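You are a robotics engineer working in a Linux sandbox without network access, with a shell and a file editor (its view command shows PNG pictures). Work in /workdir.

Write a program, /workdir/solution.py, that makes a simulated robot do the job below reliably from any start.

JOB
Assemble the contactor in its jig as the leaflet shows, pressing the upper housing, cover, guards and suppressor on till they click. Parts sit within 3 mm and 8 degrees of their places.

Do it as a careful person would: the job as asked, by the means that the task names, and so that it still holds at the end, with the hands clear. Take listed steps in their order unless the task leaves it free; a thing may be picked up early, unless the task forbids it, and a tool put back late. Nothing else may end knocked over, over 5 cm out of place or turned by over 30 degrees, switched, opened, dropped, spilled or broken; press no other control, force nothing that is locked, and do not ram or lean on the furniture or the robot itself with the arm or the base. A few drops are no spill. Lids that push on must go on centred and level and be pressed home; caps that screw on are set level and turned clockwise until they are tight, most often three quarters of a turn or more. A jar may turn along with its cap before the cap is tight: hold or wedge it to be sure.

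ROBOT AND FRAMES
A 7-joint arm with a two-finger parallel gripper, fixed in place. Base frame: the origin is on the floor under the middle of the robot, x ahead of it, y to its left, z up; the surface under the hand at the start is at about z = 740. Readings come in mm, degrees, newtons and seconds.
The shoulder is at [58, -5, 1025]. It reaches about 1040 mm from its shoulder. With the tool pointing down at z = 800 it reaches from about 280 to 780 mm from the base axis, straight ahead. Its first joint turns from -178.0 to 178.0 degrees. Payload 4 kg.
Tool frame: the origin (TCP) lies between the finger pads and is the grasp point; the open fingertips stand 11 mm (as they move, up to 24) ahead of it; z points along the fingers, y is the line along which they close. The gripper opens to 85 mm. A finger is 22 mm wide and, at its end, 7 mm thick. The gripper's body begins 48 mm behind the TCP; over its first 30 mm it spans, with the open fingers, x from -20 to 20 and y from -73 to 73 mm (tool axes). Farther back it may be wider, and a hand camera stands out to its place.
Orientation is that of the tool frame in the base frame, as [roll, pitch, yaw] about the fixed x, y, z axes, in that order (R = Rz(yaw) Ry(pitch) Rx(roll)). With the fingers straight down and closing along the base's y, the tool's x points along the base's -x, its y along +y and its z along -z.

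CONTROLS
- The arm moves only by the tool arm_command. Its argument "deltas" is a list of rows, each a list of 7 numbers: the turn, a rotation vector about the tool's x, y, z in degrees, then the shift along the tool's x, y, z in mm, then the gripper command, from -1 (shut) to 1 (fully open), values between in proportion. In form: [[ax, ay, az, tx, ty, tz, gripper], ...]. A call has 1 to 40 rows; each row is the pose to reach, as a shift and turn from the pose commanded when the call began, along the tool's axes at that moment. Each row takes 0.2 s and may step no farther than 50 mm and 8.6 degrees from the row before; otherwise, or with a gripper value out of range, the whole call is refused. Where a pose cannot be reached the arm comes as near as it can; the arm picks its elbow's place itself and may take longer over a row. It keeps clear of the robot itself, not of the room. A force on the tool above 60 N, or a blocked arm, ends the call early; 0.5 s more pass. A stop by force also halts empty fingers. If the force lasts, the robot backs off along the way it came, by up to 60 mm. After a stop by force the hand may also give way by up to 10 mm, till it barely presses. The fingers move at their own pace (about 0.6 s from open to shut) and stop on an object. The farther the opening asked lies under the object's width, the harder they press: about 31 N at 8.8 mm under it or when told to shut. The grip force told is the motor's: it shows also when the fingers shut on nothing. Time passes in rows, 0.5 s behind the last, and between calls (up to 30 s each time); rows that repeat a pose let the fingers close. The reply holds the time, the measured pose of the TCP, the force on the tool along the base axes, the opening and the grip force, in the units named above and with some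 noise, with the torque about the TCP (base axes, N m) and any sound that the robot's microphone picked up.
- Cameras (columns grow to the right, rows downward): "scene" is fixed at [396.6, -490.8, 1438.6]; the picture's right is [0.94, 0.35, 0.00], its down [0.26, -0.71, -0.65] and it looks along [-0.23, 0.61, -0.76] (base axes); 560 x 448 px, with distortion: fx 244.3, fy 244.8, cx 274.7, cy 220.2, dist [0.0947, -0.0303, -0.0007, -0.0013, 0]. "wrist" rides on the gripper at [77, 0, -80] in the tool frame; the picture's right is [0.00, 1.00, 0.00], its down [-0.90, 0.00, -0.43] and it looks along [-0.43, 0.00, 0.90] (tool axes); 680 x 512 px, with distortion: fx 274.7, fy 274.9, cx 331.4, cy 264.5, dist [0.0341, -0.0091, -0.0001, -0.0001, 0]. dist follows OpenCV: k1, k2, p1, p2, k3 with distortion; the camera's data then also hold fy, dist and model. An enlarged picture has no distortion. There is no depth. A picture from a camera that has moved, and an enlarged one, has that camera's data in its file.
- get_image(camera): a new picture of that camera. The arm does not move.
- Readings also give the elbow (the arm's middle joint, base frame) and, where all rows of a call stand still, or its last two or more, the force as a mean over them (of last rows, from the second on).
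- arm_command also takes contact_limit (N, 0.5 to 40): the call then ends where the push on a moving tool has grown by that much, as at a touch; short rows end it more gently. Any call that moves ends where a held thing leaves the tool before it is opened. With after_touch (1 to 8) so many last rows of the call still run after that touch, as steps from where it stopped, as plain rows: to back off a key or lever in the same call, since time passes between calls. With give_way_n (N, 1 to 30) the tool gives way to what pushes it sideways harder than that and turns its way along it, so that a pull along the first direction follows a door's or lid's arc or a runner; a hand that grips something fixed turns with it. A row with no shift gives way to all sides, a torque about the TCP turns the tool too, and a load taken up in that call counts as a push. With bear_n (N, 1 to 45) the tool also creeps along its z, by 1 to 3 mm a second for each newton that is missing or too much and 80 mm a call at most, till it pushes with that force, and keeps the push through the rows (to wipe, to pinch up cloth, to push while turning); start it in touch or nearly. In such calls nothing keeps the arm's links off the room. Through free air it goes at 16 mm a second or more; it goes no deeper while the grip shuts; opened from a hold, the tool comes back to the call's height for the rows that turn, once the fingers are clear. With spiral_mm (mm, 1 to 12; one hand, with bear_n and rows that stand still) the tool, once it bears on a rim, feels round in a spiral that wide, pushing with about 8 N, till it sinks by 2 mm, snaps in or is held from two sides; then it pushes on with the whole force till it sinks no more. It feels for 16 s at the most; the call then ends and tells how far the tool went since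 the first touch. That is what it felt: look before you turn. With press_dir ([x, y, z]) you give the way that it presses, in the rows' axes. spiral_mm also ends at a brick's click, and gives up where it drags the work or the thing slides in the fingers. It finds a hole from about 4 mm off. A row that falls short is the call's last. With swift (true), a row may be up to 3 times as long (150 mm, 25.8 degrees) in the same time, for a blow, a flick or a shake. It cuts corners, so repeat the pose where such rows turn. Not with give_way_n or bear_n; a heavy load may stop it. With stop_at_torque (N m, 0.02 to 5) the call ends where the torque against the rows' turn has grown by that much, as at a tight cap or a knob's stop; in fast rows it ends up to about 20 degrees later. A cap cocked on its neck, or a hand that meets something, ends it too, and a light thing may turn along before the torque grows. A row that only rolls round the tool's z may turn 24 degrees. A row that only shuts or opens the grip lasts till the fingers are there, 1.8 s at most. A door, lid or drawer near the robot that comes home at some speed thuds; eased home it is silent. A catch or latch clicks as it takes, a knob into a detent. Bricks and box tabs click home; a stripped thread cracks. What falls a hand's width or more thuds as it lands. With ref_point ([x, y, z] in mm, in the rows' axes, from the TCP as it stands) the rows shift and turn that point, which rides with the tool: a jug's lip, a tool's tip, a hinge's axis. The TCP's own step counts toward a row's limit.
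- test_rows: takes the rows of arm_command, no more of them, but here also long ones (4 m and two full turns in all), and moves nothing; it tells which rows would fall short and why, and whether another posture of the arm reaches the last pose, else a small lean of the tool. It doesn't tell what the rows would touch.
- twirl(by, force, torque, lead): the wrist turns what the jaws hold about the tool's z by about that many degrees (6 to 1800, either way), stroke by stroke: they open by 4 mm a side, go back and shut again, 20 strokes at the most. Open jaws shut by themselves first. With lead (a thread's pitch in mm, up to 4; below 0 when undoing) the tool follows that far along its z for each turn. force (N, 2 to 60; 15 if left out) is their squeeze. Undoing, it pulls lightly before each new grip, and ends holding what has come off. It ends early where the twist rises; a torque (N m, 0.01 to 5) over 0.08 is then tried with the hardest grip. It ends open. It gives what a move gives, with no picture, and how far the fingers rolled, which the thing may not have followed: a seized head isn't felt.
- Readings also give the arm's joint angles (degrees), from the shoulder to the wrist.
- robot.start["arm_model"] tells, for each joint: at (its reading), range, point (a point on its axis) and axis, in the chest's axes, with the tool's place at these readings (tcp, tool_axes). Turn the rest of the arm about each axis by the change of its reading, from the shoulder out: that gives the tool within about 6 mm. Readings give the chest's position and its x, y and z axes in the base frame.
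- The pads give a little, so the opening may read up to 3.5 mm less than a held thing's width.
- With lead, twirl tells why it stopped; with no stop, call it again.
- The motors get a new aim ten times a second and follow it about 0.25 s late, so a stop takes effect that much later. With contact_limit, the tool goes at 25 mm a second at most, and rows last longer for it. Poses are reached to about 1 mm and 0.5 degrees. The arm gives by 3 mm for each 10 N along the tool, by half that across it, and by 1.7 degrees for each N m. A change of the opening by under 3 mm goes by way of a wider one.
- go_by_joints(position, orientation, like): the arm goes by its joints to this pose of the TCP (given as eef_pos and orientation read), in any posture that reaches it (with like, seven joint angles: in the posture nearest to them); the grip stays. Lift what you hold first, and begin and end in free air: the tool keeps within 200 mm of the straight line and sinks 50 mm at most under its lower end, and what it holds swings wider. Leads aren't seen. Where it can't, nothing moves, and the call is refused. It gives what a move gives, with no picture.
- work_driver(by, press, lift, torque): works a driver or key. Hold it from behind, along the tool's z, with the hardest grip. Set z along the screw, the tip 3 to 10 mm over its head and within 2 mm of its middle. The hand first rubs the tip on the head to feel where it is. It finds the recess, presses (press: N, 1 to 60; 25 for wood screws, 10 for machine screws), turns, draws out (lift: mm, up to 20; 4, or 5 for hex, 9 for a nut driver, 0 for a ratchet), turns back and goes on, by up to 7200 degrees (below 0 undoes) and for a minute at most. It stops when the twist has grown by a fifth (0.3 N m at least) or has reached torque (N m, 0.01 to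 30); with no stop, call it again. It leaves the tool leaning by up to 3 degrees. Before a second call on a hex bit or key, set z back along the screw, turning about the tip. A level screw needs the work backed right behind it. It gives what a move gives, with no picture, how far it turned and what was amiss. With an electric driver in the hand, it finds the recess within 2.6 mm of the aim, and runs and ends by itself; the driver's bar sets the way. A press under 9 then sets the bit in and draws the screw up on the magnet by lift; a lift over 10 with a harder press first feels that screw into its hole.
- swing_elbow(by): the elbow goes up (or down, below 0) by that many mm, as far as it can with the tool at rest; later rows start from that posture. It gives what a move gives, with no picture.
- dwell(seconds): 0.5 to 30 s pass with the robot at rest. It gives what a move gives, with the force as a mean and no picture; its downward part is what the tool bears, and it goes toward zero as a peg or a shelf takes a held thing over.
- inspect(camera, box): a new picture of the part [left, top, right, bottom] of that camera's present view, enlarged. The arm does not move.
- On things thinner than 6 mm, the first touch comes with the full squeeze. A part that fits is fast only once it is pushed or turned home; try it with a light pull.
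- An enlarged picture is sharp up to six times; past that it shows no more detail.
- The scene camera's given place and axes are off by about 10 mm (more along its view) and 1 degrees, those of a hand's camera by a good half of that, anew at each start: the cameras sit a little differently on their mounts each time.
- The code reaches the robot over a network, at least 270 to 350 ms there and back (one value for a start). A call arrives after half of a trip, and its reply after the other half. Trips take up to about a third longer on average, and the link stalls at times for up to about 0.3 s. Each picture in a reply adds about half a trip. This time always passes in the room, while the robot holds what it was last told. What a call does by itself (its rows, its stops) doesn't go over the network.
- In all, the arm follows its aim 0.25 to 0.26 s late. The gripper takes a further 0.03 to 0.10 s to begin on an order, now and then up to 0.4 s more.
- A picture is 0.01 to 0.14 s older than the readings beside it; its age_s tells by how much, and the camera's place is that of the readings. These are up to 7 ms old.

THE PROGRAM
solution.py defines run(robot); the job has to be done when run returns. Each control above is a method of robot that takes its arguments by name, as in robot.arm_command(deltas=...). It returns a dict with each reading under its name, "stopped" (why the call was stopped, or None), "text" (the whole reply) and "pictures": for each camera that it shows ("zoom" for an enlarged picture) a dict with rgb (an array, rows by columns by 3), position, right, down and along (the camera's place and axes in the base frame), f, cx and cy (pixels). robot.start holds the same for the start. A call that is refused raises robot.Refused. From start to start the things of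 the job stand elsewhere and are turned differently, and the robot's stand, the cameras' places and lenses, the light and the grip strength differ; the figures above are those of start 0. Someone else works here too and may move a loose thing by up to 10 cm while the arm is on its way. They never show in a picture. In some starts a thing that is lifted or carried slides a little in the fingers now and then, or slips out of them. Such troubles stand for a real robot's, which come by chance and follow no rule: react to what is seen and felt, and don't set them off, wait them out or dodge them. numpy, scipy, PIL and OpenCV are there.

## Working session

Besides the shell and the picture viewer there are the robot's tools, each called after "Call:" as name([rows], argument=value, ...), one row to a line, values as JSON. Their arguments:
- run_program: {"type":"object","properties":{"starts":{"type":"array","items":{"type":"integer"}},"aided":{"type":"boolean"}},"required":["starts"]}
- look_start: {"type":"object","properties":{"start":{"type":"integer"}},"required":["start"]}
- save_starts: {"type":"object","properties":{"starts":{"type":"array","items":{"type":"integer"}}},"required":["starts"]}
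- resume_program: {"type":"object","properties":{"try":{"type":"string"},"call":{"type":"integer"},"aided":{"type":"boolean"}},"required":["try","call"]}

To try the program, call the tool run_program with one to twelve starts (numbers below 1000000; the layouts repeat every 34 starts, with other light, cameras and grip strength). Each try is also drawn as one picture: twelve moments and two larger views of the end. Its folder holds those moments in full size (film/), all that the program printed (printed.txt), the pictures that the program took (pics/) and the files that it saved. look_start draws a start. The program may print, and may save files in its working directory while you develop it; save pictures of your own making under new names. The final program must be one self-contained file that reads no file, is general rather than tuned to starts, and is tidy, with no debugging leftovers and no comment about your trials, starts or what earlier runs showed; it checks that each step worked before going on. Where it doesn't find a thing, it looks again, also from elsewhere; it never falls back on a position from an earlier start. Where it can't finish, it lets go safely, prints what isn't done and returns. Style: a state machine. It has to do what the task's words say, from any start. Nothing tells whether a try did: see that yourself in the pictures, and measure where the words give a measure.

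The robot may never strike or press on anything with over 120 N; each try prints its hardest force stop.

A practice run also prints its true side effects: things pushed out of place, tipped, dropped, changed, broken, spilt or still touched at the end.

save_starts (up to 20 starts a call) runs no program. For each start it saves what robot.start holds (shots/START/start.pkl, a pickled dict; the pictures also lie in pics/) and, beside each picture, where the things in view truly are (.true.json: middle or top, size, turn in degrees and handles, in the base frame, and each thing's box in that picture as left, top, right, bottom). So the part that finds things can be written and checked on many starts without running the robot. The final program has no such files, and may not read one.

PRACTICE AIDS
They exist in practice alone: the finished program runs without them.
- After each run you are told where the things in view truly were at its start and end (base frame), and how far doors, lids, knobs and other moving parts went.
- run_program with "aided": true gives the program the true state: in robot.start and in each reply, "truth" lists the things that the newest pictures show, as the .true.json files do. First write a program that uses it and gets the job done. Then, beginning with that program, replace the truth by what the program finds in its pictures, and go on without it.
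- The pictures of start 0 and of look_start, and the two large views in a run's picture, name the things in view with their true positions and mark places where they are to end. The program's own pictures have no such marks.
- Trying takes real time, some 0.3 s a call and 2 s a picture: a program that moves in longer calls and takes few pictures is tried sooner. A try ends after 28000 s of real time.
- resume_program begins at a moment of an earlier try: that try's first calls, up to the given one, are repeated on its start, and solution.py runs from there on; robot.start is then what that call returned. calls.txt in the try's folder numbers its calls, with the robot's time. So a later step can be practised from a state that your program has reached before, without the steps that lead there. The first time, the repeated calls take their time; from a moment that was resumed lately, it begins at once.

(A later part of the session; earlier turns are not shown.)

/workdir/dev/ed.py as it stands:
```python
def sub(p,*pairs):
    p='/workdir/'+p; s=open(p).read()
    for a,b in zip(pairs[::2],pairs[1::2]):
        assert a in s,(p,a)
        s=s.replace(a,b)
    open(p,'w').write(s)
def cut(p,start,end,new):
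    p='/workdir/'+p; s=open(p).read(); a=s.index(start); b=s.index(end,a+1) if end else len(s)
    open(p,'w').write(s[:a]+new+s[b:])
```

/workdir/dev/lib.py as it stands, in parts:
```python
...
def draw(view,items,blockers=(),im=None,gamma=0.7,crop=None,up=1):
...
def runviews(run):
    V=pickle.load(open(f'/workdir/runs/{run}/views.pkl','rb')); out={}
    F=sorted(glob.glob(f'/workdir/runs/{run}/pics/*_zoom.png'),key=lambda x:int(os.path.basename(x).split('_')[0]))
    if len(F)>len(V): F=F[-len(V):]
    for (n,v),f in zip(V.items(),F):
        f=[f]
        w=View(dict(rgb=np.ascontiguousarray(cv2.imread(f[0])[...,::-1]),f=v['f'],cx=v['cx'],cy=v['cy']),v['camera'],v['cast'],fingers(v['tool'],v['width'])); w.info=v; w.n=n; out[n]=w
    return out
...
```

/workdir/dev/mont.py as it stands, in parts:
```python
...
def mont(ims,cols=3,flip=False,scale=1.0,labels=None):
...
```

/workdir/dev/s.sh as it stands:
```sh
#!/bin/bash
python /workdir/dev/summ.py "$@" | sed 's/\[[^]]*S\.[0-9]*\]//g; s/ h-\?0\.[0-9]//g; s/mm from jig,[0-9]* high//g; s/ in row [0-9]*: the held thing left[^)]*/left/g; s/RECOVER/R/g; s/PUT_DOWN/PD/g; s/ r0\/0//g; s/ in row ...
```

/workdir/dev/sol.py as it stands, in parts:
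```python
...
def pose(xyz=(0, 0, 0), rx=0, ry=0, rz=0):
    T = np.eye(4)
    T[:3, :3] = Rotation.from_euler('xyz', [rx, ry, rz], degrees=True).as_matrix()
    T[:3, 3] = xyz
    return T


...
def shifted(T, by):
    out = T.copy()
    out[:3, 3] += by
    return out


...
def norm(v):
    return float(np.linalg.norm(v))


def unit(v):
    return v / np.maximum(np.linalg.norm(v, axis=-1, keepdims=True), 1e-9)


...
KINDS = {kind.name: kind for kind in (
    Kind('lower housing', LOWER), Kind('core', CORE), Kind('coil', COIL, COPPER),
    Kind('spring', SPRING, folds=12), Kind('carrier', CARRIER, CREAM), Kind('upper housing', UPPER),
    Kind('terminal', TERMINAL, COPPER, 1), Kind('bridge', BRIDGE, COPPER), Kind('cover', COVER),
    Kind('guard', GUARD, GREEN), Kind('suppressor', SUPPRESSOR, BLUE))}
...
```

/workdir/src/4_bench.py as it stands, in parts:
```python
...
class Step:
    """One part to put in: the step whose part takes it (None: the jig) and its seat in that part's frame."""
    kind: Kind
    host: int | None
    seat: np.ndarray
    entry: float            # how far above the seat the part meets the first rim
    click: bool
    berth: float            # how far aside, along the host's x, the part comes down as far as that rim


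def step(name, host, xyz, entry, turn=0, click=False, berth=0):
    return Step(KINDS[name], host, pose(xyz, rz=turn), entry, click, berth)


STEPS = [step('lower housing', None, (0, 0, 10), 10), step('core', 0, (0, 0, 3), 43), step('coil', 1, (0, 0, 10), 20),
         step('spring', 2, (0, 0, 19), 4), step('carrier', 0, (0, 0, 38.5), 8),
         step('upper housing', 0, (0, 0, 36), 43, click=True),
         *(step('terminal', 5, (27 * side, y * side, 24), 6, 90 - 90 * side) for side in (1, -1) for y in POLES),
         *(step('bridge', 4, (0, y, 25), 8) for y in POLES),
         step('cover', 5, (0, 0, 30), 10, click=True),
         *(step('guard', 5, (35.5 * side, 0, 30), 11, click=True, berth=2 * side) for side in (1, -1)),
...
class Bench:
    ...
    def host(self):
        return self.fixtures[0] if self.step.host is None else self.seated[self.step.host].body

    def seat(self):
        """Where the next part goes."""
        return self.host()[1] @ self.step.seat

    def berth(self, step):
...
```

```bash
cd /workdir && export OMP_NUM_THREADS=1 OPENBLAS_NUM_THREADS=1 && cd dev && python - <<'E'
from ed import *
sub('src/4_bench.py',
"the part comes down as far as that rim\n","the part comes down as far as that rim\n    play: float             # how far off the middle of its seat the part may be aimed\n",
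"def step(name, host, xyz, entry, turn=0, click=False, berth=0):\n    return Step(KINDS[name], host, pose(xyz, rz=turn), entry, click, berth)",
"def step(name, host, xyz, entry, turn=0, click=False, berth=0, play=0):\n    return Step(KINDS[name], host, pose(xyz, rz=turn), entry, click, berth, play)",
"""STEPS = [step('lower housing', None, (0, 0, 10), 10), step('core', 0, (0, 0, 3), 43), step('coil', 1, (0, 0, 10), 20),
         step('spring', 2, (0, 0, 19), 4), step('carrier', 0, (0, 0, 38.5), 8),
""","""STEPS = [step('lower housing', None, (0, 0, 10), 10),
         step('core', 0, (0, 0, 3), 43, play=0.5),
         step('coil', 1, (0, 0, 10), 20, play=0.5),
         step('spring', 2, (0, 0, 19), 4, play=0.6),
         step('carrier', 0, (0, 0, 38.5), 8),
""",
'''        """Where the next part goes."""
        return self.host()[1] @ self.step.seat
''','''        """Where the next part goes; its play is used to keep the stack over the middle of the jig."""
        T = self.host()[1] @ self.step.seat
        inward = np.r_[self.jig[:2, 3] - T[:2, 3], 0]
        return shifted(T, unit(inward) * min(norm(inward), self.step.play))
''')
E
cd .. && grep -n "seat()" src/*.py | cut -c1-170; python dev/build.py --tries 99 --limit 3000 --stop 6
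```

```text
src/5_plan.py:246:        self.seats = [bench.seat() @ twin for twin in self.kind.twins]
src/7_job.py:209:        found = (self.arm.clicked or not bench.step.click) and bench.see_seated(views, bench.seat())
src/7_job.py:293:        return self.bench.seat() @ inv(self.planner.seats[0]) @ self.plan.goal
src/7_job.py:297:        return shifted(self.seat() @ inv(self.held), height * UP)
src/7_job.py:301:        return (self.arm.tool @ self.held)[2, 3] - self.bench.seat()[2, 3]
src/7_job.py:306:        self.travel(self.over_seat(bench.top() + 10 - bench.seat()[2, 3]))
src/7_job.py:307:        view = self.eye.look(np.r_[around(shape, arm.tool @ self.held, 4), around(shape, bench.seat(), 6)])
src/7_job.py:381:        seat, yaw = self.seat(), yaw_of(arm.tool)
2163 lines
longest line 120
```

Call:
run_program(starts=[695,713,697,18,44,16], aided=true)

```text
start 695: the program ran to its end; ended at 1365 s after 569 calls; force stops 0; side effects: none; picture: runs/043_start695/film.png
truly, at the start (base frame, mm): lower housing middle [391.0, 231.0, 763.0], turned -71.0 degrees; magnet core middle [452.0, 1.0, 755.0], turned 106.0 degrees; copper coil middle [462.0, 200.0, 751.0], turned -178.0 degrees; return spring middle [557.0, 198.0, 747.0], turned -13.0 degrees; contact carrier middle [620.0, 279.0, 757.0], turned -6.0 degrees; brass terminal middle [495.0, 82.0, 748.0], turned 165.0 degrees; brass terminal middle [430.0, -277.0, 748.0], turned 69.0 degrees; brass terminal middle [650.0, -104.0, 748.0], turned -43.0 degrees; brass terminal middle [408.0, 65.0, 748.0], turned 32.0 degrees; brass terminal middle [437.0, -70.0, 748.0], turned -95.0 degrees; brass terminal middle [637.0, -155.0, 748.0], turned 127.0 degrees; contact bridge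 middle [772.0, -233.0, 751.0], turned -4.0 degrees; contact bridge middle [706.0, -111.0, 751.0], turned -16.0 degrees; contact bridge middle [706.0, -69.0, 751.0], turned -175.0 degrees; upper housing middle [714.0, 112.0, 758.0], turned -82.0 degrees; arc cover middle [552.0, -108.0, 755.0], turned 100.0 degrees
truly, at the end (base frame, mm): lower housing middle [360.0, -168.0, 763.0], turned 152.0 degrees; copper coil middle [360.0, -167.0, 765.0], turned 151.0 degrees; contact carrier middle [360.0, -168.0, 795.0], turned 151.0 degrees; brass terminal middle [495.0, 82.0, 748.0], turned 165.0 degrees; brass terminal middle [430.0, -277.0, 748.0], turned 69.0 degrees; brass terminal middle [650.0, -104.0, 748.0], turned -43.0 degrees; brass terminal middle [408.0, 65.0, 748.0], turned 32.0 degrees; brass terminal middle [437.0, -70.0, 748.0], turned -95.0 degrees; brass terminal middle [637.0, -155.0, 748.0], turned 127.0 degrees; contact bridge middle [772.0, -233.0, 751.0], turned -4.0 degrees; contact bridge middle [706.0, -111.0, 751.0], turned -16.0 degrees; contact bridge middle [706.0, -69.0, 751.0], turned -175.0 degrees; upper housing middle [360.0, -168.0, 794.0], turned -29.0 degrees; arc cover middle [552.0, -108.0, 755.0], turned 100.0 degrees; finger guard middle [690.0, -309.0, 749.0], turned 63.0 degrees; finger guard middle [526.0, -311.0, 749.0], turned 139.0 degrees
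Stopped: no success after 12 tries (stop). Not put in: 1 x upper housing, 6 x terminal, 3 x bridge, 1 x cover, 2 x guard, 1 x suppressor
dev: 5 seated, 569 calls, 1416s

start 713: the program ran to its end; ended at 718 s after 304 calls; force stops 0; side effects: none; picture: runs/043_start713/film.png
truly, at the start (base frame, mm): lower housing middle [281.0, 563.0, 763.0], turned -20.0 degrees; magnet core middle [352.0, 776.0, 755.0], turned 156.0 degrees; copper coil middle [197.0, 759.0, 751.0], turned -121.0 degrees; return spring middle [505.0, 469.0, 747.0], turned -73.0 degrees; contact carrier middle [339.0, 633.0, 757.0], turned 111.0 degrees; brass terminal middle [252.0, 457.0, 748.0], turned -94.0 degrees; brass terminal middle [573.0, 382.0, 748.0], turned -62.0 degrees; brass terminal middle [601.0, 437.0, 748.0], turned 48.0 degrees; brass terminal middle [290.0, 405.0, 748.0], turned -162.0 degrees; brass terminal middle [371.0, 379.0, 748.0], turned -64.0 degrees; brass terminal middle [684.0, 484.0, 748.0], turned 76.0 degrees; contact bridge middle [566.0, 459.0, 751.0], turned -122.0 degrees; contact bridge middle [414.0, 426.0, 751.0], turned -122.0 degrees; contact bridge middle [423.0, 250.0, 751.0], turned -58.0 degrees; upper housing middle [453.0, 695.0, 758.0], turned 0.0 degrees; arc cover middle [609.0, 517.0, 755.0], turned -133.0 degrees
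truly, at the end (base frame, mm): lower housing middle [440.0, 543.0, 773.0], turned -45.0 degrees; contact carrier middle [440.0, 543.0, 805.0], turned 135.0 degrees; brass terminal middle [252.0, 457.0, 748.0], turned -94.0 degrees; brass terminal middle [573.0, 382.0, 748.0], turned -62.0 degrees; brass terminal middle [601.0, 437.0, 748.0], turned 48.0 degrees; brass terminal middle [290.0, 405.0, 748.0], turned -162.0 degrees; brass terminal middle [371.0, 379.0, 748.0], turned -64.0 degrees; brass terminal middle [684.0, 484.0, 748.0], turned 76.0 degrees; contact bridge middle [566.0, 459.0, 751.0], turned -122.0 degrees; contact bridge middle [414.0, 426.0, 751.0], turned -122.0 degrees; contact bridge middle [423.0, 250.0, 751.0], turned -58.0 degrees; upper housing middle [440.0, 543.0, 804.0], turned -45.0 degrees; arc cover middle [609.0, 517.0, 755.0], turned -133.0 degrees; finger guard middle [357.0, 473.0, 749.0], turned -94.0 degrees; finger guard middle [689.0, 317.0, 749.0], turned 163.0 degrees; surge suppressor middle [248.0, 687.0, 750.0], turned 22.0 degrees
dev: 6 seated, 304 calls, 715s

start 697: the program ran to its end; ended at 449 s after 198 calls; force stops 0; side effects: none; picture: runs/043_start697/film.png
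truly, at the start (base frame, mm): lower housing middle [383.0, 116.0, 763.0], turned -156.0 degrees; magnet core middle [677.0, 172.0, 755.0], turned 94.0 degrees; copper coil middle [696.0, 344.0, 751.0], turned 155.0 degrees; return spring middle [480.0, 13.0, 747.0], turned -151.0 degrees; contact carrier middle [682.0, 254.0, 757.0], turned 117.0 degrees; brass terminal middle [633.0, 153.0, 748.0], turned 160.0 degrees; brass terminal middle [398.0, 228.0, 748.0], turned 52.0 degrees; brass terminal middle [722.0, -134.0, 748.0], turned 162.0 degrees; brass terminal middle [701.0, -298.0, 748.0], turned -70.0 degrees; brass terminal middle [370.0, -71.0, 748.0], turned -5.0 degrees; brass terminal middle [424.0, -39.0, 748.0], turned -139.0 degrees; contact bridge middle [651.0, -252.0, 751.0], turned 107.0 degrees; contact bridge middle [620.0, -116.0, 751.0], turned -163.0 degrees; contact bridge middle [438.0, -119.0, 751.0], turned 142.0 degrees; upper housing middle [567.0, 248.0, 758.0], turned -89.0 degrees; arc cover middle [766.0, -258.0, 755.0], turned -105.0 degrees
truly, at the end (base frame, mm): lower housing middle [595.0, 23.0, 773.0], turned 90.0 degrees; contact carrier middle [596.0, 23.0, 805.0], turned 90.0 degrees; brass terminal middle [633.0, 153.0, 748.0], turned 160.0 degrees; brass terminal middle [398.0, 228.0, 748.0], turned 52.0 degrees; brass terminal middle [722.0, -134.0, 748.0], turned 162.0 degrees; brass terminal middle [701.0, -298.0, 748.0], turned -70.0 degrees; brass terminal middle [370.0, -71.0, 748.0], turned -5.0 degrees; brass terminal middle [424.0, -39.0, 748.0], turned -139.0 degrees; contact bridge middle [651.0, -252.0, 751.0], turned 107.0 degrees; contact bridge middle [620.0, -116.0, 751.0], turned -163.0 degrees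; contact bridge middle [438.0, -119.0, 751.0], turned 142.0 degrees; upper housing middle [595.0, 23.0, 804.0], turned -90.0 degrees; arc cover middle [766.0, -258.0, 755.0], turned -105.0 degrees; finger guard middle [348.0, -169.0, 749.0], turned 13.0 degrees; finger guard middle [527.0, -137.0, 749.0], turned 34.0 degrees; surge suppressor middle [416.0, 15.0, 750.0], turned -56.0 degrees
dev: 6 seated, 198 calls, 480s

start 18: the program ran to its end; ended at 479 s after 220 calls; force stops 0; side effects: none; picture: runs/043_start18/film.png
truly, at the start (base frame, mm): lower housing middle [618.0, 275.0, 763.0], turned 71.0 degrees; magnet core middle [672.0, 408.0, 755.0], turned 96.0 degrees; copper coil middle [575.0, 488.0, 751.0], turned 1.0 degrees; return spring middle [570.0, 162.0, 747.0], turned 179.0 degrees; contact carrier middle [524.0, 410.0, 757.0], turned 129.0 degrees; brass terminal middle [507.0, 140.0, 748.0], turned -15.0 degrees; brass terminal middle [538.0, -70.0, 748.0], turned -25.0 degrees; brass terminal middle [475.0, 68.0, 748.0], turned -1.0 degrees; brass terminal middle [700.0, -108.0, 748.0], turned 10.0 degrees; brass terminal middle [693.0, -45.0, 748.0], turned -25.0 degrees; brass terminal middle [735.0, 241.0, 748.0], turned -176.0 degrees; contact bridge middle [573.0, -33.0, 751.0], turned 21.0 degrees; contact bridge middle [549.0, 71.0, 751.0], turned -33.0 degrees; contact bridge middle [437.0, -37.0, 751.0], turned 32.0 degrees; upper housing middle [791.0, 429.0, 758.0], turned -174.0 degrees; arc cover middle [701.0, -210.0, 755.0], turned 139.0 degrees
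truly, at the end (base frame, mm): lower housing middle [645.0, 123.0, 773.0], turned 90.0 degrees; contact carrier middle [646.0, 123.0, 805.0], turned 91.0 degrees; brass terminal middle [507.0, 140.0, 748.0], turned -15.0 degrees; brass terminal middle [538.0, -70.0, 748.0], turned -25.0 degrees; brass terminal middle [475.0, 68.0, 748.0], turned -1.0 degrees; brass terminal middle [700.0, -108.0, 748.0], turned 10.0 degrees; brass terminal middle [693.0, -45.0, 748.0], turned -25.0 degrees; brass terminal middle [735.0, 241.0, 748.0], turned -176.0 degrees; contact bridge middle [573.0, -33.0, 751.0], turned 21.0 degrees; contact bridge middle [549.0, 71.0, 751.0], turned -33.0 degrees; contact bridge middle [437.0, -37.0, 751.0], turned 32.0 degrees; upper housing middle [645.0, 123.0, 804.0], turned 91.0 degrees; arc cover middle [701.0, -210.0, 755.0], turned 139.0 degrees; finger guard middle [395.0, -169.0, 749.0], turned 125.0 degrees; finger guard middle [796.0, -163.0, 749.0], turned 90.0 degrees; surge suppressor middle [760.0, 304.0, 750.0], turned 151.0 degrees
dev: 6 seated, 220 calls, 493s

start 44: the program ran to its end; ended at 421 s after 202 calls; force stops 0; side effects: none; picture: runs/043_start44/film.png
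truly, at the start (base frame, mm): lower housing middle [659.0, 251.0, 763.0], turned 171.0 degrees; magnet core middle [342.0, 250.0, 755.0], turned -162.0 degrees; copper coil middle [582.0, 154.0, 751.0], turned 102.0 degrees; return spring middle [780.0, 321.0, 747.0], turned -45.0 degrees; contact carrier middle [755.0, 188.0, 757.0], turned -25.0 degrees; brass terminal middle [498.0, 26.0, 748.0], turned -100.0 degrees; brass terminal middle [738.0, -39.0, 748.0], turned 38.0 degrees; brass terminal middle [603.0, -133.0, 748.0], turned -117.0 degrees; brass terminal middle [416.0, 72.0, 748.0], turned -54.0 degrees; brass terminal middle [446.0, -34.0, 748.0], turned -64.0 degrees; brass terminal middle [727.0, -153.0, 748.0], turned -68.0 degrees; contact bridge middle [641.0, -40.0, 751.0], turned 13.0 degrees; contact bridge middle [501.0, -29.0, 751.0], turned 25.0 degrees; contact bridge middle [799.0, -222.0, 751.0], turned -25.0 degrees; upper housing middle [508.0, 361.0, 758.0], turned -22.0 degrees; arc cover middle [870.0, -235.0, 755.0], turned 129.0 degrees
truly, at the end (base frame, mm): lower housing middle [645.0, 73.0, 773.0], turned 90.0 degrees; contact carrier middle [645.0, 74.0, 805.0], turned -90.0 degrees; brass terminal middle [498.0, 26.0, 748.0], turned -100.0 degrees; brass terminal middle [738.0, -39.0, 748.0], turned 38.0 degrees; brass terminal middle [603.0, -133.0, 748.0], turned -117.0 degrees; brass terminal middle [416.0, 72.0, 748.0], turned -54.0 degrees; brass terminal middle [446.0, -34.0, 748.0], turned -64.0 degrees; brass terminal middle [727.0, -153.0, 748.0], turned -68.0 degrees; contact bridge middle [641.0, -40.0, 751.0], turned 13.0 degrees; contact bridge middle [501.0, -29.0, 751.0], turned 25.0 degrees; contact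 bridge middle [799.0, -222.0, 751.0], turned -25.0 degrees; upper housing middle [645.0, 73.0, 804.0], turned 90.0 degrees; arc cover middle [870.0, -235.0, 755.0], turned 129.0 degrees; finger guard middle [718.0, -207.0, 749.0], turned 82.0 degrees; finger guard middle [551.0, 36.0, 749.0], turned -21.0 degrees; surge suppressor middle [805.0, -11.0, 750.0], turned 76.0 degrees
dev: 6 seated, 202 calls, 451s

start 16: the program ran to its end; ended at 414 s after 199 calls; force stops 0; side effects: none; picture: runs/043_start16/film.png
truly, at the start (base frame, mm): lower housing middle [577.0, 242.0, 763.0], turned -63.0 degrees; magnet core middle [519.0, -34.0, 755.0], turned -115.0 degrees; copper coil middle [716.0, 354.0, 751.0], turned 74.0 degrees; return spring middle [380.0, 363.0, 747.0], turned -46.0 degrees; contact carrier middle [657.0, 422.0, 757.0], turned -159.0 degrees; brass terminal middle [386.0, 161.0, 748.0], turned -150.0 degrees; brass terminal middle [504.0, -136.0, 748.0], turned -110.0 degrees; brass terminal middle [722.0, -33.0, 748.0], turned 13.0 degrees; brass terminal middle [640.0, -230.0, 748.0], turned 122.0 degrees; brass terminal middle [579.0, -282.0, 748.0], turned -47.0 degrees; brass terminal middle [435.0, -1.0, 748.0], turned -109.0 degrees; contact bridge middle [730.0, -263.0, 751.0], turned 2.0 degrees; contact bridge middle [508.0, 85.0, 751.0], turned 89.0 degrees; contact bridge middle [445.0, -239.0, 751.0], turned -65.0 degrees; upper housing middle [697.0, 155.0, 758.0], turned 98.0 degrees; arc cover middle [677.0, -129.0, 755.0], turned -149.0 degrees
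truly, at the end (base frame, mm): lower housing middle [595.0, 73.0, 773.0], turned -90.0 degrees; contact carrier middle [595.0, 73.0, 805.0], turned -90.0 degrees; brass terminal middle [386.0, 161.0, 748.0], turned -150.0 degrees; brass terminal middle [504.0, -136.0, 748.0], turned -110.0 degrees; brass terminal middle [722.0, -33.0, 748.0], turned 13.0 degrees; brass terminal middle [640.0, -230.0, 748.0], turned 122.0 degrees; brass terminal middle [579.0, -282.0, 748.0], turned -47.0 degrees; brass terminal middle [435.0, -1.0, 748.0], turned -109.0 degrees; contact bridge middle [730.0, -263.0, 751.0], turned 2.0 degrees; contact bridge middle [508.0, 85.0, 751.0], turned 89.0 degrees; contact bridge middle [445.0, -239.0, 751.0], turned -65.0 degrees; upper housing middle [595.0, 73.0, 804.0], turned 90.0 degrees; arc cover middle [677.0, -129.0, 755.0], turned -149.0 degrees; finger guard middle [571.0, -111.0, 749.0], turned 161.0 degrees; finger guard middle [776.0, -150.0, 749.0], turned -20.0 degrees; surge suppressor middle [673.0, 252.0, 750.0], turned 102.0 degrees
dev: 6 seated, 199 calls, 439s
```

```bash
cd /workdir; for s in 695 713 697 18 44 16; do dev/s.sh 043_start$s | cut -c1-1100; grep -h "^seated \(core\|coil\|spring\)" runs/043_start$s/log.txt | sed 's/r\[[^]]*\]//g; s/seated //; s/off.*in jig//; s/truth-est.*//' | tr '\n' ' '; echo; done; n=$(grep -n "step 5" runs/043_start695/log.txt | head -1 | cut -d: -f1); sed -n "$n,$((n+75))p" runs/043_start695/log.txt | cut -c1-230
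```

```text
## 043_start695 lowe SURVEY; core STOP(left) R SEEK cor.65; coil; spri spr.76 h-1.7; carr || left: .72 STOP(left) R SEEK upp.69 SLID[0.3, 0.1, 5.7]/0 b10 snap upp.00 SEEK upp.43 r2/0 upp.28 r1/0 upp.00 SURVEY upp.61 r2/16 upp.60 r2/16 upp.59 r2/15 upp.60 r2/16 upp.60 r2/16 upp.60 r2/16 PD upp.00 SEEK upp.40 r1/0 upp.36 r2/0 upp.40 r1/0 upp.00 SURVEY upp.68 r1/12 PD STOP(left) R SEEK upp.68 r1/12 PD R PD R PD R PD R PD R PD R PD R PD R PD R PD R PD R GIVE_UP
core 0.69  [-0.22 -0.19 13.06]   coil 0.76  [ 0.58  0.25 23.26]   spring 0.76  [ 0.17  0.07 42.29]   
## 043_start713 lowe SURVEY low.60; core cor.61 PD cor.63 b10 spiral WITHDRAW SLID[-0.1, 0.0, 2.0]/2; coil h1.0; spri spr.76 STOP(left) R SEEK spr.78 h1.5; carr; uppe upp.73 PD upp.68 b10 snap || left:  
core 0.64  [-0.29  0.76 13.08]   coil 0.80  [ 0.01  0.45 23.31]   spring 0.74  [ 0.39  0.36 42.33]   
## 043_start697 lowe SURVEY h1.3; core cor.63; coil; spri spr.76; carr; uppe b10 snap || left:  
core 0.65  [ 0.88  0.43 13.08]   coil 0.78  [ 0.86  0.21 23.21]   spring 0.78  [ 0.56  0.97 42.33]   
## 043_start18 lowe SURVEY; core cor.61 h1.0; coil; spri spr.75; carr; uppe upp.69 PD upp.67 b10 snap || left:  
core 0.66  [ 0.31  0.06 13.15]   coil 0.76  [ 0.13  0.61 23.34]   spring 0.77  [-0.1   0.98 42.35]   
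## 043_start44 lowe SURVEY low.62; core; coil; spri spr.73 h1.1; carr; uppe b10 snap || left:  
core 0.64  [ 0.44  0.16 13.23]   coil 0.79  [ 0.44  0.29 23.42]   spring 0.76  [-0.35  0.52 42.42]   
## 043_start16 lowe SURVEY; core SEEK; coil; spri spr.79; carr; uppe b10 snap || left:  
core 0.66  [ 0.61  0.55 13.16]   coil 0.81  [ 0.32  0.07 23.31]   spring 0.77  [ 0.64  0.94 42.29]   
== CHOOSE step 5 upper housing (420s)
== MEASURE step 5 upper housing (420s)
   192 t412 arm15  [-87.58 120.78  78.25] r[-179.8    0.1 -172.1] F [0.0, -0.1, 0.1] w 68.4 g0 
   194 inspect [205, 183, 469, 382]
relocated upper housing 0.72 [714.29 112.19 740.18] r[ 0.   0.2 97.9] moved [ 0.16  0.16 -0.2 ] truth-est [-0.3 -0.3 -0.2] yaw 0.1 tilt 0
== PICK step 5 upper housing (426s)
plan close y w54 ahead [ 0.  0. -1.] cam [ 1. -0. -0.] tip [ 0.   0.  18.2] open 68 final True gap 0.0 cost 2.7
   195 t415 arm1  [-90.88 118.58  76.45] r[-179.9    0.1 -172.2] F [0.0, -0.3, 0.6] w 68.4 g0 
   196 t419 arm13 {'contact_limit': 4} [-88.48 119.28  55.65] r[-179.9    0.1 -172.3] F [-0.21, 0.18, -0.11] w 68.4 g0 
   197 t422 arm11 {'contact_limit': 4} [-88.68 119.08  37.85] r[-179.9    0.1 -172.3] F [0.09, 0.27, -0.33] w 68.4 g0 
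   198 t424 arm1  [-89.08 119.28  37.55] r[ 179.7    0.5 -172.2] F [0.13, -0.11, -0.09] w 54.1 g38 
   199 t426 arm4  part [  89.48 -119.38  -25.15] r[-0.3  0.3  8.1] F [-0.17, -0.14, 0.82] w 0.2 g32 stopped in row 4: the held thing left the tool; the commanded pose is now the measured one
== RECOVER step 5 upper housing (436s)
== SEEK step 5 upper housing (438s)
   201 t432 arm17  [-87.84  51.48 286.55] r[179.9  -9.6  90. ] F [0.6, 0.7, 0.1] w 85.3 g0 
   203 inspect [161, 57, 501, 313]
read 2s leaflet [ -0.51 189.28  -0.25] r[0.1 0.2 0.3]
   upper housing 1 0.76[695,110 r0]
   terminal 6 0.74[494,82 r0] 0.74[430,-276 r0] 0.70[436,-69 r0] 0.69[637,-154 r0] 0.63[407,65 r0] 0.63[649,-103 r0]
   bridge 3 0.78[771,-232 r0] 0.71[705,-69 r0] 0.65[706,-110 r0]
   cover 1 0.77[552,-107 r0]
   guard 2 0.80[526,-310 r0] 0.71[690,-309 r0]
   suppressor 1 0.72[618,163 r0]
== CHOOSE step 5 upper housing (445s)
== STUDY step 5 upper housing (445s)
   204 t438 arm6  [-69.67  17.06 139.55] r[180.    0.   99.7] F [-0.1, -0.2, -0.3] w 85.3 g0 
   206 inspect [158, 0, 493, 252]
   207 t443 arm12  [-98.5   92.89 126.65] r[180.    0.2  19.6] F [0.7, 0.3, 0.1] w 85.3 g0 
   209 inspect [176, 109, 471, 331]
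   210 t450 arm21  [-75.89 103.07 126.85] r[179.8   0.2 166. ] F [-0.1, 1.0, 0.9] w 85.3 g0 
   211 t451 arm2  [-73.59 103.66 126.25] r[-179.6   -0.2  179.4] F [0.1, -1.3, -1.2] w 85.3 g0 
   213 inspect [175, 100, 488, 336]
studied upper housing 0.69 rest 0 tilt 0 [695.17 110.27 757.82] at [695.15 110.46 758.29] 32 truth-est [-0.2 -0.3  0.2] yaw -0.3 tilt 0 8s
== PICK step 5 upper housing (468s)
plan close y w54 ahead [ 0.  0. -1.] cam [-1.  0.  0.] tip [ 0.   0.  18.2] open 68 final True gap 0.0 cost 2.7
   214 t466 arm22  [-87.3   99.78  75.15] r[-179.8    0.1   30.7] F [0.6, -0.5, -0.2] w 68.2 g0 
   215 t467 arm3  [-87.    99.58  77.15] r[-179.8   -0.3   10.2] F [-0.3, 0.2, 0.1] w 68.2 g0 
   216 t471 arm14 {'contact_limit': 4} [-87.1   99.98  54.75] r[179.6  -0.2  10.3] F [-0.05, -0.08, 0.11] w 68.2 g0 
   217 t474 arm11 {'contact_limit': 4} [-87.1  100.88  38.25] r[-179.9   -0.2   10.3] F [0.13, 0.0, -0.42] w 68.2 g0 
   218 t476 arm1  [-86.6  101.08  38.45] r[180.    0.2  10.2] F [-0.13, -0.04, 0.16] w 54.0 g38 
   219 t478 arm4  part [  87.52 -100.14  -26.72] r[-0.  -0.6 10.4] F [0.03, 0.15, -0.49] w 54.0 g39 
== AIM step 5 upper housing (485s)
   220 t483 arm23  part [ 10.27 -12.63  48.07] r[ -0.1  -0.  159.4] F [-0.1, -0.4, 0.0] w 54.0 g37 
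   221 t485 arm4  part [ 0.88  1.02 47.04] r[  0.1  -0.1 179.8] F [0.7, -0.3, -0.5] w 54.0 g37 
   223 inspect [175, 194, 504, 442]
held (True, True) slid [0.26 0.11 5.67] [0.2  0.11 0.02] grade 0.75 (was 0.32) truth-est [-0.2 -0.6 -1.2] yaw -0.2 tilt 0
host moved [-0.09  0.14  0.  ] r[-0.  -0.   0.1] seat [ 0.12 -0.25 46.05] r[ -0.    0.2 180. ]
== INSERT step 5 upper housing (501s)
   224 t488 arm3  part [-0.36 -0.48 40.86] r[ -0.1   0.1 179.7] F [0.09, -0.05, -0.3] w 54.0 g37 
   225 t490 arm5 {'contact_limit': 4} part [-0.05  0.82 45.76] r[  -0.1    0.  -179.8] F [0.01, -0.12, -0.37] w 54.0 g37 
   226 t492 arm3  part [-0.65 -0.28 44.96] r[  -0.1    0.  -179.8] F [0.15, 0.13, -0.47] w 54.0 g37 
   227 t493 arm3  part [-0.21 -0.12 44.86] r[  0.2  -0.2 179.8] F [-0.13, -0.08, -0.58] w 54.0 g37 
   228 t499 arm26 {'contact_limit': 5} part [ 0.07 -0.31  0.56] r[  0.2  -0.2 179.8] F [-0.85, -0.47, 3.81] w 54.0 g37 
== PRESS step 5 upper housing (518s)
   229 t501 arm5 {'bear_n': 10} part [ 0.7  -0.18 -0.04] r[ -0.1   0.1 179.8] F [-1.99, -0.44, 8.38] w 54.0 g37 heard: snap
== RELEASE step 5 upper housing (521s)
   230 t503 arm8 {'bear_n': 2} part [ 0.72 -0.26  0.06] r[ -0.    0.  179.8] F [-0.41, -0.24, 2.6] w 54.0 g37 
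   231 t505 arm1  [ 0.21 -1.   88.45] r[179.6   0.2 179.7] F [-0.1, 0.14, -0.33] w 60.1 g0 
   233 t510 arm14 {'contact_limit': 2.5} [  0.21  -0.6  112.25] r[179.6   0.3 179.7] F [-0.13, 0.13, -3.97] w 60.1 g0 
== CHECK step 5 upper housing (534s)
   234 t511 arm1  [  0.81  -0.1  139.95] r[179.4   0.3 179.6] F [0.5, 0.0, -0.1] w 85.3 g0 
   236 inspect [221, 188, 447, 358]
   237 t514 arm1  [ 10.11   2.59 139.35] r[ 180.    -0.1 -178.9] F [-0.2, -0.2, -0.8] w 85.3 g0 
   239 inspect [217, 173, 449, 348]
   240 t520 arm14  [  1.3  -10.3  138.15] r[180.    0.1  89.8] F [0.1, -0.6, 0.4] w 85.3 g0 
   242 inspect [233, 189, 434, 341]
== STUDY step 5 upper housing (547s)
   243 t524 arm3  [  4.14 -78.51 184.85] r[180.   -0.2  92. ] F [0.2, 0.3, -0.7] w 85.3 g0 
   245 inspect [157, 0, 505, 261]
   246 t529 arm12  [-11.7   -8.09 170.95] r[179.8   0.1  12.6] F [0.2, -0.7, 0.5] w 85.3 g0 
   248 inspect [168, 105, 475, 336]
   249 t536 arm21  [ 10.81   0.69 171.45] r[179.5   0.2 158.5] F [-0.9, 0.2, 0.4] w 85.3 g0 
   250 t538 arm2  [ 13.41   0.58 171.25] r[-179.8    0.   172.6] F [0.3, 0.5, -0.4] w 85.3 g0 
   252 inspect [179, 100, 492, 336]
studied upper housing 0.00 rest 0 tilt 0 [595.11  23.89 822.55] at [595.11  23.89 804.55] 32 truth-est [115.9  -1.9 -42.6] yaw -90.0 tilt 74 5s
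== CHOOSE step 5 upper housing (566s)
```

```bash
cd /workdir/dev && export OMP_NUM_THREADS=1 OPENBLAS_NUM_THREADS=1 && python - <<'E'
from lib import *
V=runviews('043_start695')
for n in (223,236,239,242,245):
    tr=V[n].info['truth']; tr=tr['things'] if isinstance(tr,dict) else tr
    print(n,V[n].info['tool'][:3,3],[(q['name'][:5],q['centre'],q['yaw'],q['tilt']) for q in tr if 'housing' in q['name'] or 'carrier' in q['name']])
cv2.imwrite('/workdir/pics/m.png',mont([draw(V[n],[]) for n in (223,236,239,242)],2,scale=0.7))
E
grep -n "^UPPER\|^LOWER\|^CARRIER" -A9 ../src/2_shapes.py | cut -c1-150; grep -n "def fingertip" -A5 ../src/*.py
cd ..; echo; echo "lifts with a pull:"; grep -H "contact_limit': 2.5" runs/0[34]*/log.txt | awk -F'F \\[' '{split($2,a,"[],]"); if (a[3]<-0.9 || $0 ~ /stopped/) print}' | cut -c1-230; grep -h "contact_limit': 2.5" runs/0[34]*/log.txt | wc -l
```

```text
223 [594.   24.5 872.7] [('lower', [595.0, 23.0, 773.0], -90.0, 0), ('conta', [595.0, 24.0, 805.0], -90.0, 0), ('upper', [594.0, 24.0, 845.0], 90.0, 0)]
236 [594.5  22.6 879.5] [('lower', [681.0, 22.0, 772.0], -90.0, 74), ('conta', [714.0, 22.0, 781.0], -90.0, 75), ('upper', [711.0, 22.0, 780.0], 90.0, 74)]
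239 [597.7  13.2 879.6] [('lower', [681.0, 22.0, 772.0], -90.0, 74), ('conta', [714.0, 22.0, 781.0], -90.0, 75), ('upper', [711.0, 22.0, 780.0], 90.0, 74)]
242 [584.9  21.7 878.6] [('lower', [681.0, 22.0, 772.0], -90.0, 74), ('conta', [714.0, 22.0, 781.0], -90.0, 75), ('upper', [711.0, 22.0, 780.0], 90.0, 74)]
245 [516.7  19.  925.6] [('lower', [681.0, 22.0, 772.0], -90.0, 74), ('conta', [714.0, 22.0, 781.0], -90.0, 75), ('upper', [711.0, 22.0, 780.0], 90.0, 74)]
162:LOWER = Shape(blocks(38, 27, (0, 3), BLACK) + blocks([26.5, 38], 27, (3, 34), BLACK)
163-              + blocks([15, 26.5], [23.5, 27], (3, 34), BLACK) + blocks(15, [23.5, 27], (3, 12.5), BLACK)
164-              + blocks([26.5, 34], 23, (34, 46), BLACK, 2) + blocks([19.5, 26.5], [8.5, 12.5], (3, 44), BLACK, 1.5))
165-CORE = Shape(blocks(26, 8, (0, 10), GREY, 0.2) + blocks([18, 26], 8, (10, 29), GREY, 0.1)
166-             + blocks(7, 8, (10, 29), GREY, 0.1) + blocks([18, 26], 8, (29, 30), GREY, 0, (1.1, 1.2))
167-             + blocks(7, 8, (29, 30), GREY, 0, (1.1, 1.2)))
168-COIL = Shape(blocks(17, 19, (0, 2), WHITE) + blocks(16, 18, (2, 17), COPPER, 1) + blocks(17, 19, (17, 19), WHITE)
169-             + blocks([9, 13.4], 2, (19, 22.8), WHITE, 1) + blocks(2, [9.2, 13.4], (19, 22.8), WHITE, 1),
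170-             patches(7.5, 8.5, 19) + underneath(patches(7.5, 8.5, 0)))
171-SPRING = Shape(blocks(15.5, 5, (0, 14), STEEL) + blocks(5, 15.5, (0, 14), STEEL)
--
173:CARRIER = Shape(blocks([18, 26], 8, (0, 8), GREY, 0.8) + blocks(7, 8, (0, 8), GREY, 0.8) + blocks(26, 8, (8, 16), GREY)
174-                + blocks(10, 21, (16, 24), CREAM, 0) + blocks(10, 21, (24, 33), CREAM, 0, (2.3, 2)),
175-                [m for y in POLES for m in patches(5.3, (y - 2.8, y + 2.8), 33)])
176:UPPER = Shape(blocks(38, 27, (0, 21), BLACK) + blocks(45, 27, (21, 30), BLACK, 0.7)
177-              + blocks([12, 22], [20, 24], (30, 36), BLACK, 1.3),
178-              [m for y in POLES for m in patches([27.6, 42.4], (y - 5.9, y + 5.9), 30)] + patches(10.8, 21.8, 30)
179-              + labels(26, 27, (5.3, 18.8), PLAIN))
180-TERMINAL = Shape(blocks((2, 14), 4.5, (0, 1), BRASS, 0, (-1, -1)) + blocks((1, 15), 5.5, (1, 17), BRASS, 0.3)
181-                 + blocks((-15, 1), 4, (6.3, 9), COPPER), disc(8, 0, 17.3, 4, STEEL) + disc(-11.7, 0, 9.4, 2.7))
182-BRIDGE = Shape(blocks(5, 2.5, (0, 8), CREAM, 0.6) + blocks(18, 4, (8, 10.4), COPPER)
183-               + blocks(6, 4, (10.4, 22), CREAM, 0.9))
184-COVER = Shape(blocks(25, [24.3, 27], (0, 22), GREY) + blocks([22, 25], 24.3, (4, 22), GREY)
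185-              + blocks(25, 27, (22, 30), GREY, 0.8),
../src/2_shapes.py:273:def fingertip(opening):
../src/2_shapes.py-274-    """How far the fingertips stand ahead of the TCP."""
../src/2_shapes.py-275-    return np.sqrt(57.15 ** 2 - (opening / 2 - 5.5) ** 2) - 32.9
../src/2_shapes.py-276-
../src/2_shapes.py-277-
../src/2_shapes.py-278-def fingers(tool, opening):

lifts with a pull:
runs/034_start55/log.txt:   539 t1271 arm27 {'contact_limit': 2.5} [ 0.08  0.76 86.34] r[-179.9   -0.3   -0. ] F [0.1, -0.6, -0.2] w 60.9 g0 stopped in row 3: the force on the tool changed by as much as was asked; the commanded po
runs/034_start57/log.txt:   500 t1104 arm27 {'contact_limit': 2.5} [ 0.11 -2.56 87.12] r[-179.2   -0.3  179.9] F [-2.5, -1.0, -0.5] w 59.7 g0 stopped in row 3: the force on the tool changed by as much as was asked; the commanded p
runs/043_start695/log.txt:   233 t510 arm14 {'contact_limit': 2.5} [  0.21  -0.6  112.25] r[179.6   0.3 179.7] F [-0.13, 0.13, -3.97] w 60.1 g0 
393
```

View /workdir/pics/m.png

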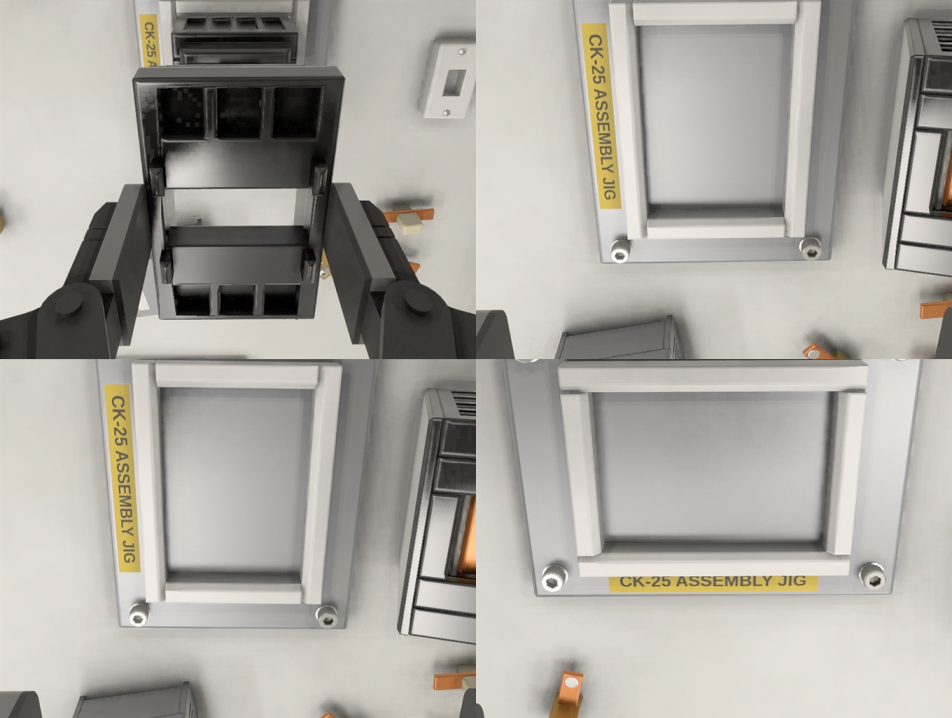

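```bash
cd /workdir && n=$(grep -n "RELATCH" runs/033_start53/log.txt | head -1 | cut -d: -f1); sed -n "$n,$((n+32))p" runs/033_start53/log.txt | cut -c1-190; echo; grep -A6 -B4 "^   539 " runs/034_start55/log.txt | cut -c1-170;  grep -A6 -B4 "^   500 " runs/034_start57/log.txt | cut -c1-170; echo; tail -32 runs/043_start695/log.txt | cut -c1-250
```

```text
== RELATCH step 6 terminal (471s)
   189 t435 arm1  [  0.1    0.69 113.75] r[-179.9   -0.2    0.5] F [-0.1, -0.6, -0.6] w 46.2 g0 
   190 t438 arm25 {'contact_limit': 5} [  0.8    0.59 100.15] r[-180.    -0.3    0.5] F [0.7, -0.1, 1.1] w 46.7 g1 stopped in row 10: the force on the tool changed by as much as was asked; t
   191 t440 arm5 {'bear_n': 25} [ 0.69  2.39 96.15] r[179.7  -0.2   0.4] F [-3.07, 0.24, 19.29] w 47.9 g7 
   192 t442 arm4  [ 0.6  -1.71 97.05] r[-179.8   -0.1    0.4] F [0.73, 0.18, -0.86] w 56.4 g3 stopped in row 4: the held thing left the tool; the commanded pose is now the measured one
== CHOOSE step 6 terminal (479s)
== MEASURE step 6 terminal (480s)
   193 t448 arm18  [-112.93   20.44  104.75] r[178.5  -0.3 114.4] F [0.3, -7.5, 26.6] w 40.1 g32 
== RECOVER step 6 terminal (488s)
   195 t452 arm7  [-116.13   16.74  219.05] r[-179.9    0.1  114.4] F [1.0, 0.2, -3.6] w 40.1 g32 
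   196 t454 go_0  [-101.3   -81.04  289.25] r[180.    0.1  98.3] F [-0.3, -0.5, -3.8] w 40.1 g31 
== CHOOSE step 6 terminal (497s)
== MEASURE step 6 terminal (499s)
   197 t458 arm8  [-120.13   17.93  104.45] r[-179.9   -0.5  114.6] F [-4.4, -0.7, 28.6] w 40.1 g31 
== RECOVER step 6 terminal (504s)
   199 t462 arm7  [-119.42   15.33  219.05] r[-179.9   -0.1  114.5] F [0.0, -0.4, -4.1] w 40.1 g32 
   200 t464 go_0  [-104.7   -80.85  288.85] r[-179.9    0.2   98.7] F [-0.8, -0.2, -4.2] w 40.1 g32 
== CHOOSE step 6 terminal (513s)
== MEASURE step 6 terminal (514s)
   201 t468 arm8  [-118.23   18.53  104.65] r[179.8  -0.5 114.6] F [-5.7, -2.1, 29.2] w 40.1 g31 
== RECOVER step 6 terminal (519s)
   203 t472 arm7  [-119.22   15.43  219.15] r[179.8  -0.1 114.5] F [0.0, 0.2, -4.9] w 40.1 g32 
   204 t474 go_0  [-104.7   -81.35  289.45] r[-179.9    0.    98.8] F [0.3, 1.5, -3.9] w 40.1 g32 
== CHOOSE step 6 terminal (527s)
== MEASURE step 6 terminal (529s)
   205 t479 arm8  [-118.03   17.83  104.65] r[179.8  -0.5 114.6] F [-6.4, -0.9, 29.5] w 40.1 g31 
== RECOVER step 6 terminal (536s)
   207 t483 arm7  [-118.03   16.33  217.75] r[179.8   0.1 114.6] F [-0.4, -0.5, -4.4] w 40.1 g32 
   208 t485 go_0  [-103.    -80.75  289.05] r[179.7   0.2  98.9] F [0.7, -0.4, -4.0] w 40.1 g32 
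== CHOOSE step 6 terminal (544s)
== MEASURE step 6 terminal (547s)
   209 t490 arm8  [-119.63   17.33  104.85] r[-179.7   -1.   114.2] F [-5.5, -2.2, 28.6] w 40.1 g32 
== RECOVER step 6 terminal (553s)

   534 t1263 arm1  [-0.12  0.26 88.14] r[180.   -0.2   0.1] F [0.12, -0.11, 0.13] w 54.0 g38 
   535 t1265 arm5 {'bear_n': 10} [ 0.08  0.46 88.14] r[179.9  -0.2  -0. ] F [-3.07, 0.32, 9.54] w 54.0 g38 heard: snap
   536 t1267 arm8 {'bear_n': 2} [ 0.08  0.36 88.24] r[180.   -0.2  -0. ] F [-0.7, 0.03, 3.05] w 54.0 g38 
   537 t1268 arm1  [ 0.18  0.76 86.54] r[-179.9   -0.2   -0. ] F [1.73, -0.09, -0.31] w 60.1 g0 
   539 t1271 arm27 {'contact_limit': 2.5} [ 0.08  0.76 86.34] r[-179.9   -0.3   -0. ] F [0.1, -0.6, -0.2] w 60.9 g0 stopped in row 3: the force on the tool changed by as 
   540 t1273 arm3 {'contact_limit': 10} [-0.22  1.06 89.04] r[-179.8   -0.3   -0. ] F [0.07, -0.14, -0.02] w 60.9 g0 
   541 t1274 arm1  [-0.22  0.96 88.84] r[-179.9   -0.3   -0. ] F [-0.04, 0.25, -0.1] w 57.3 g0 
   543 t1281 arm27 {'contact_limit': 2.5} [  0.08   0.66 138.64] r[-179.8   -0.3   -0. ] F [-0.2, -0.02, 0.35] w 57.3 g0 
== CHOOSE step 17 guard (1462s)
== MEASURE step 17 guard (1463s)
   544 t1288 arm22  [ 195.79 -129.37   76.44] r[-179.9    0.2  135. ] F [-0.6, -1.4, 0.1] w 68.3 g0 
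   495 t1096 arm1  [-0.69  0.64 88.32] r[-180.    -0.3  179.7] F [-0.18, 0.09, 0.11] w 54.0 g37 
   496 t1098 arm5 {'bear_n': 10} [-0.59  0.34 88.22] r[-179.9   -0.3  179.7] F [-2.58, -1.02, 9.31] w 54.0 g38 heard: snap
   497 t1100 arm8 {'bear_n': 2} [-0.49  0.24 88.32] r[-179.9   -0.3  179.7] F [-0.21, -0.09, 2.73] w 54.0 g38 
   498 t1101 arm1  [-0.39 -1.56 86.82] r[-179.6   -0.3  179.8] F [-1.83, 0.17, -1.11] w 59.7 g0 
   500 t1104 arm27 {'contact_limit': 2.5} [ 0.11 -2.56 87.12] r[-179.2   -0.3  179.9] F [-2.5, -1.0, -0.5] w 59.7 g0 stopped in row 3: the force on the tool changed by as
   501 t1106 arm4 {'contact_limit': 10} [-0.29 -0.56 86.82] r[-179.5   -0.2  179.8] F [-2.66, -1.53, -2.91] w 59.7 g0 
   502 t1107 arm1  [-1.29  0.94 88.32] r[180.   -0.4 179.9] F [-0.12, -0.04, 0.16] w 57.2 g0 
   504 t1115 arm27 {'contact_limit': 2.5} [ -0.69   0.94 137.92] r[180.   -0.4 179.9] F [-0.04, 0.21, -0.2] w 57.2 g0 
== CHOOSE step 17 guard (1237s)
== MEASURE step 17 guard (1237s)
   505 t1120 arm17  [ 140.11 -253.37   77.62] r[-179.9   -0.2   80.3] F [1.2, 0.4, 0.9] w 68.4 g0 

== RECOVER step 5 upper housing (1299s)
   546 t1301 arm9  [-166.48 -210.55  225.65] r[179.7  34.8 119.5] F [0.0, -0.4, -4.2] w 54.2 g38 
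   547 t1303 go_0  [-207.11 -128.21  289.75] r[180.    0.3 116.2] F [0.4, 0.6, -4.3] w 54.2 g38 
== PUT_DOWN step 5 upper housing (1311s)
   548 t1308 arm16  [-165.08 -206.25   70.45] r[180.  35. 120.] F [-2.6, -4.7, 28.0] w 54.2 g38 
== RECOVER step 5 upper housing (1318s)
   550 t1312 arm9  [-167.18 -207.95  226.05] r[180.   34.6 120. ] F [-0.5, -0.3, -3.7] w 54.2 g38 
   551 t1314 go_0  [-206.71 -127.91  289.45] r[-179.9    0.4  116. ] F [-0.8, 0.2, -4.2] w 54.2 g38 
== PUT_DOWN step 5 upper housing (1330s)
   552 t1318 arm16  [-165.78 -208.15   70.15] r[180.   34.9 120.1] F [-1.4, -2.0, 24.6] w 54.2 g38 
== RECOVER step 5 upper housing (1338s)
   554 t1323 arm9  [-164.18 -209.65  226.65] r[179.9  34.5 120. ] F [-0.3, 0.5, -4.3] w 54.2 g38 
   555 t1325 go_0  [-203.81 -127.11  289.45] r[179.9   0.3 115.8] F [0.0, -0.7, -3.4] w 54.2 g38 
== PUT_DOWN step 5 upper housing (1350s)
   556 t1329 arm16  [-166.98 -209.35   70.05] r[-179.7   35.1  120.1] F [-3.1, -0.8, 30.5] w 54.2 g39 
== RECOVER step 5 upper housing (1357s)
   558 t1334 arm9  [-168.38 -209.45  226.25] r[-179.7   34.5  120.2] F [-0.9, 0.3, -4.0] w 54.2 g38 
   559 t1336 go_0  [-207.81 -129.01  288.75] r[179.9   0.1 116.2] F [-0.6, 0.4, -3.6] w 54.2 g38 
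== PUT_DOWN step 5 upper housing (1369s)
   560 t1340 arm16  [-166.98 -209.55   70.05] r[-179.8   35.   120. ] F [-3.0, -3.0, 23.9] w 54.2 g38 
== RECOVER step 5 upper housing (1377s)
   562 t1344 arm9  [-167.88 -209.45  228.75] r[-179.8   34.8  120. ] F [-0.1, 0.2, -3.5] w 54.2 g38 
   563 t1347 go_0  [-208.01 -128.71  289.25] r[-179.9    0.   116.3] F [-0.2, -0.1, -4.0] w 54.2 g38 
== PUT_DOWN step 5 upper housing (1388s)
   564 t1351 arm16  [-165.68 -209.95   69.65] r[179.9  35.5 119.8] F [-4.8, -3.0, 28.6] w 54.2 g39 
== RECOVER step 5 upper housing (1396s)
== GIVE_UP step 5 upper housing (1396s)
   565 t1356 arm24  [ 208.62 -206.4    59.05] r[-179.8   35.3   60. ] F [-1.6, 1.6, 33.4] w 54.2 g39 
   566 t1358 arm9 {'contact_limit': 2} [ 208.42 -206.4    56.65] r[-179.8   35.    60. ] F [-0.1, 0.2, -2.6] w 54.2 g38 stopped in row 4: the force on the tool changed by as much as was asked; the commanded pose now lies on the row's line, as far alo
   567 t1359 arm1  [ 208.62 -206.     56.25] r[-179.7   35.    60. ] F [0.33, -0.04, -0.24] w 74.0 g0 
   568 t1361 arm5  [ 219.44 -188.21   85.45] r[-179.7   34.9   60. ] F [0.49, 0.05, 0.33] w 74.0 g0 
   569 t1365 arm10  [   1.5  -121.4   279.45] r[-179.9    0.2   90. ] F [-0.9, 0.2, 0.0] w 74.0 g0 
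```

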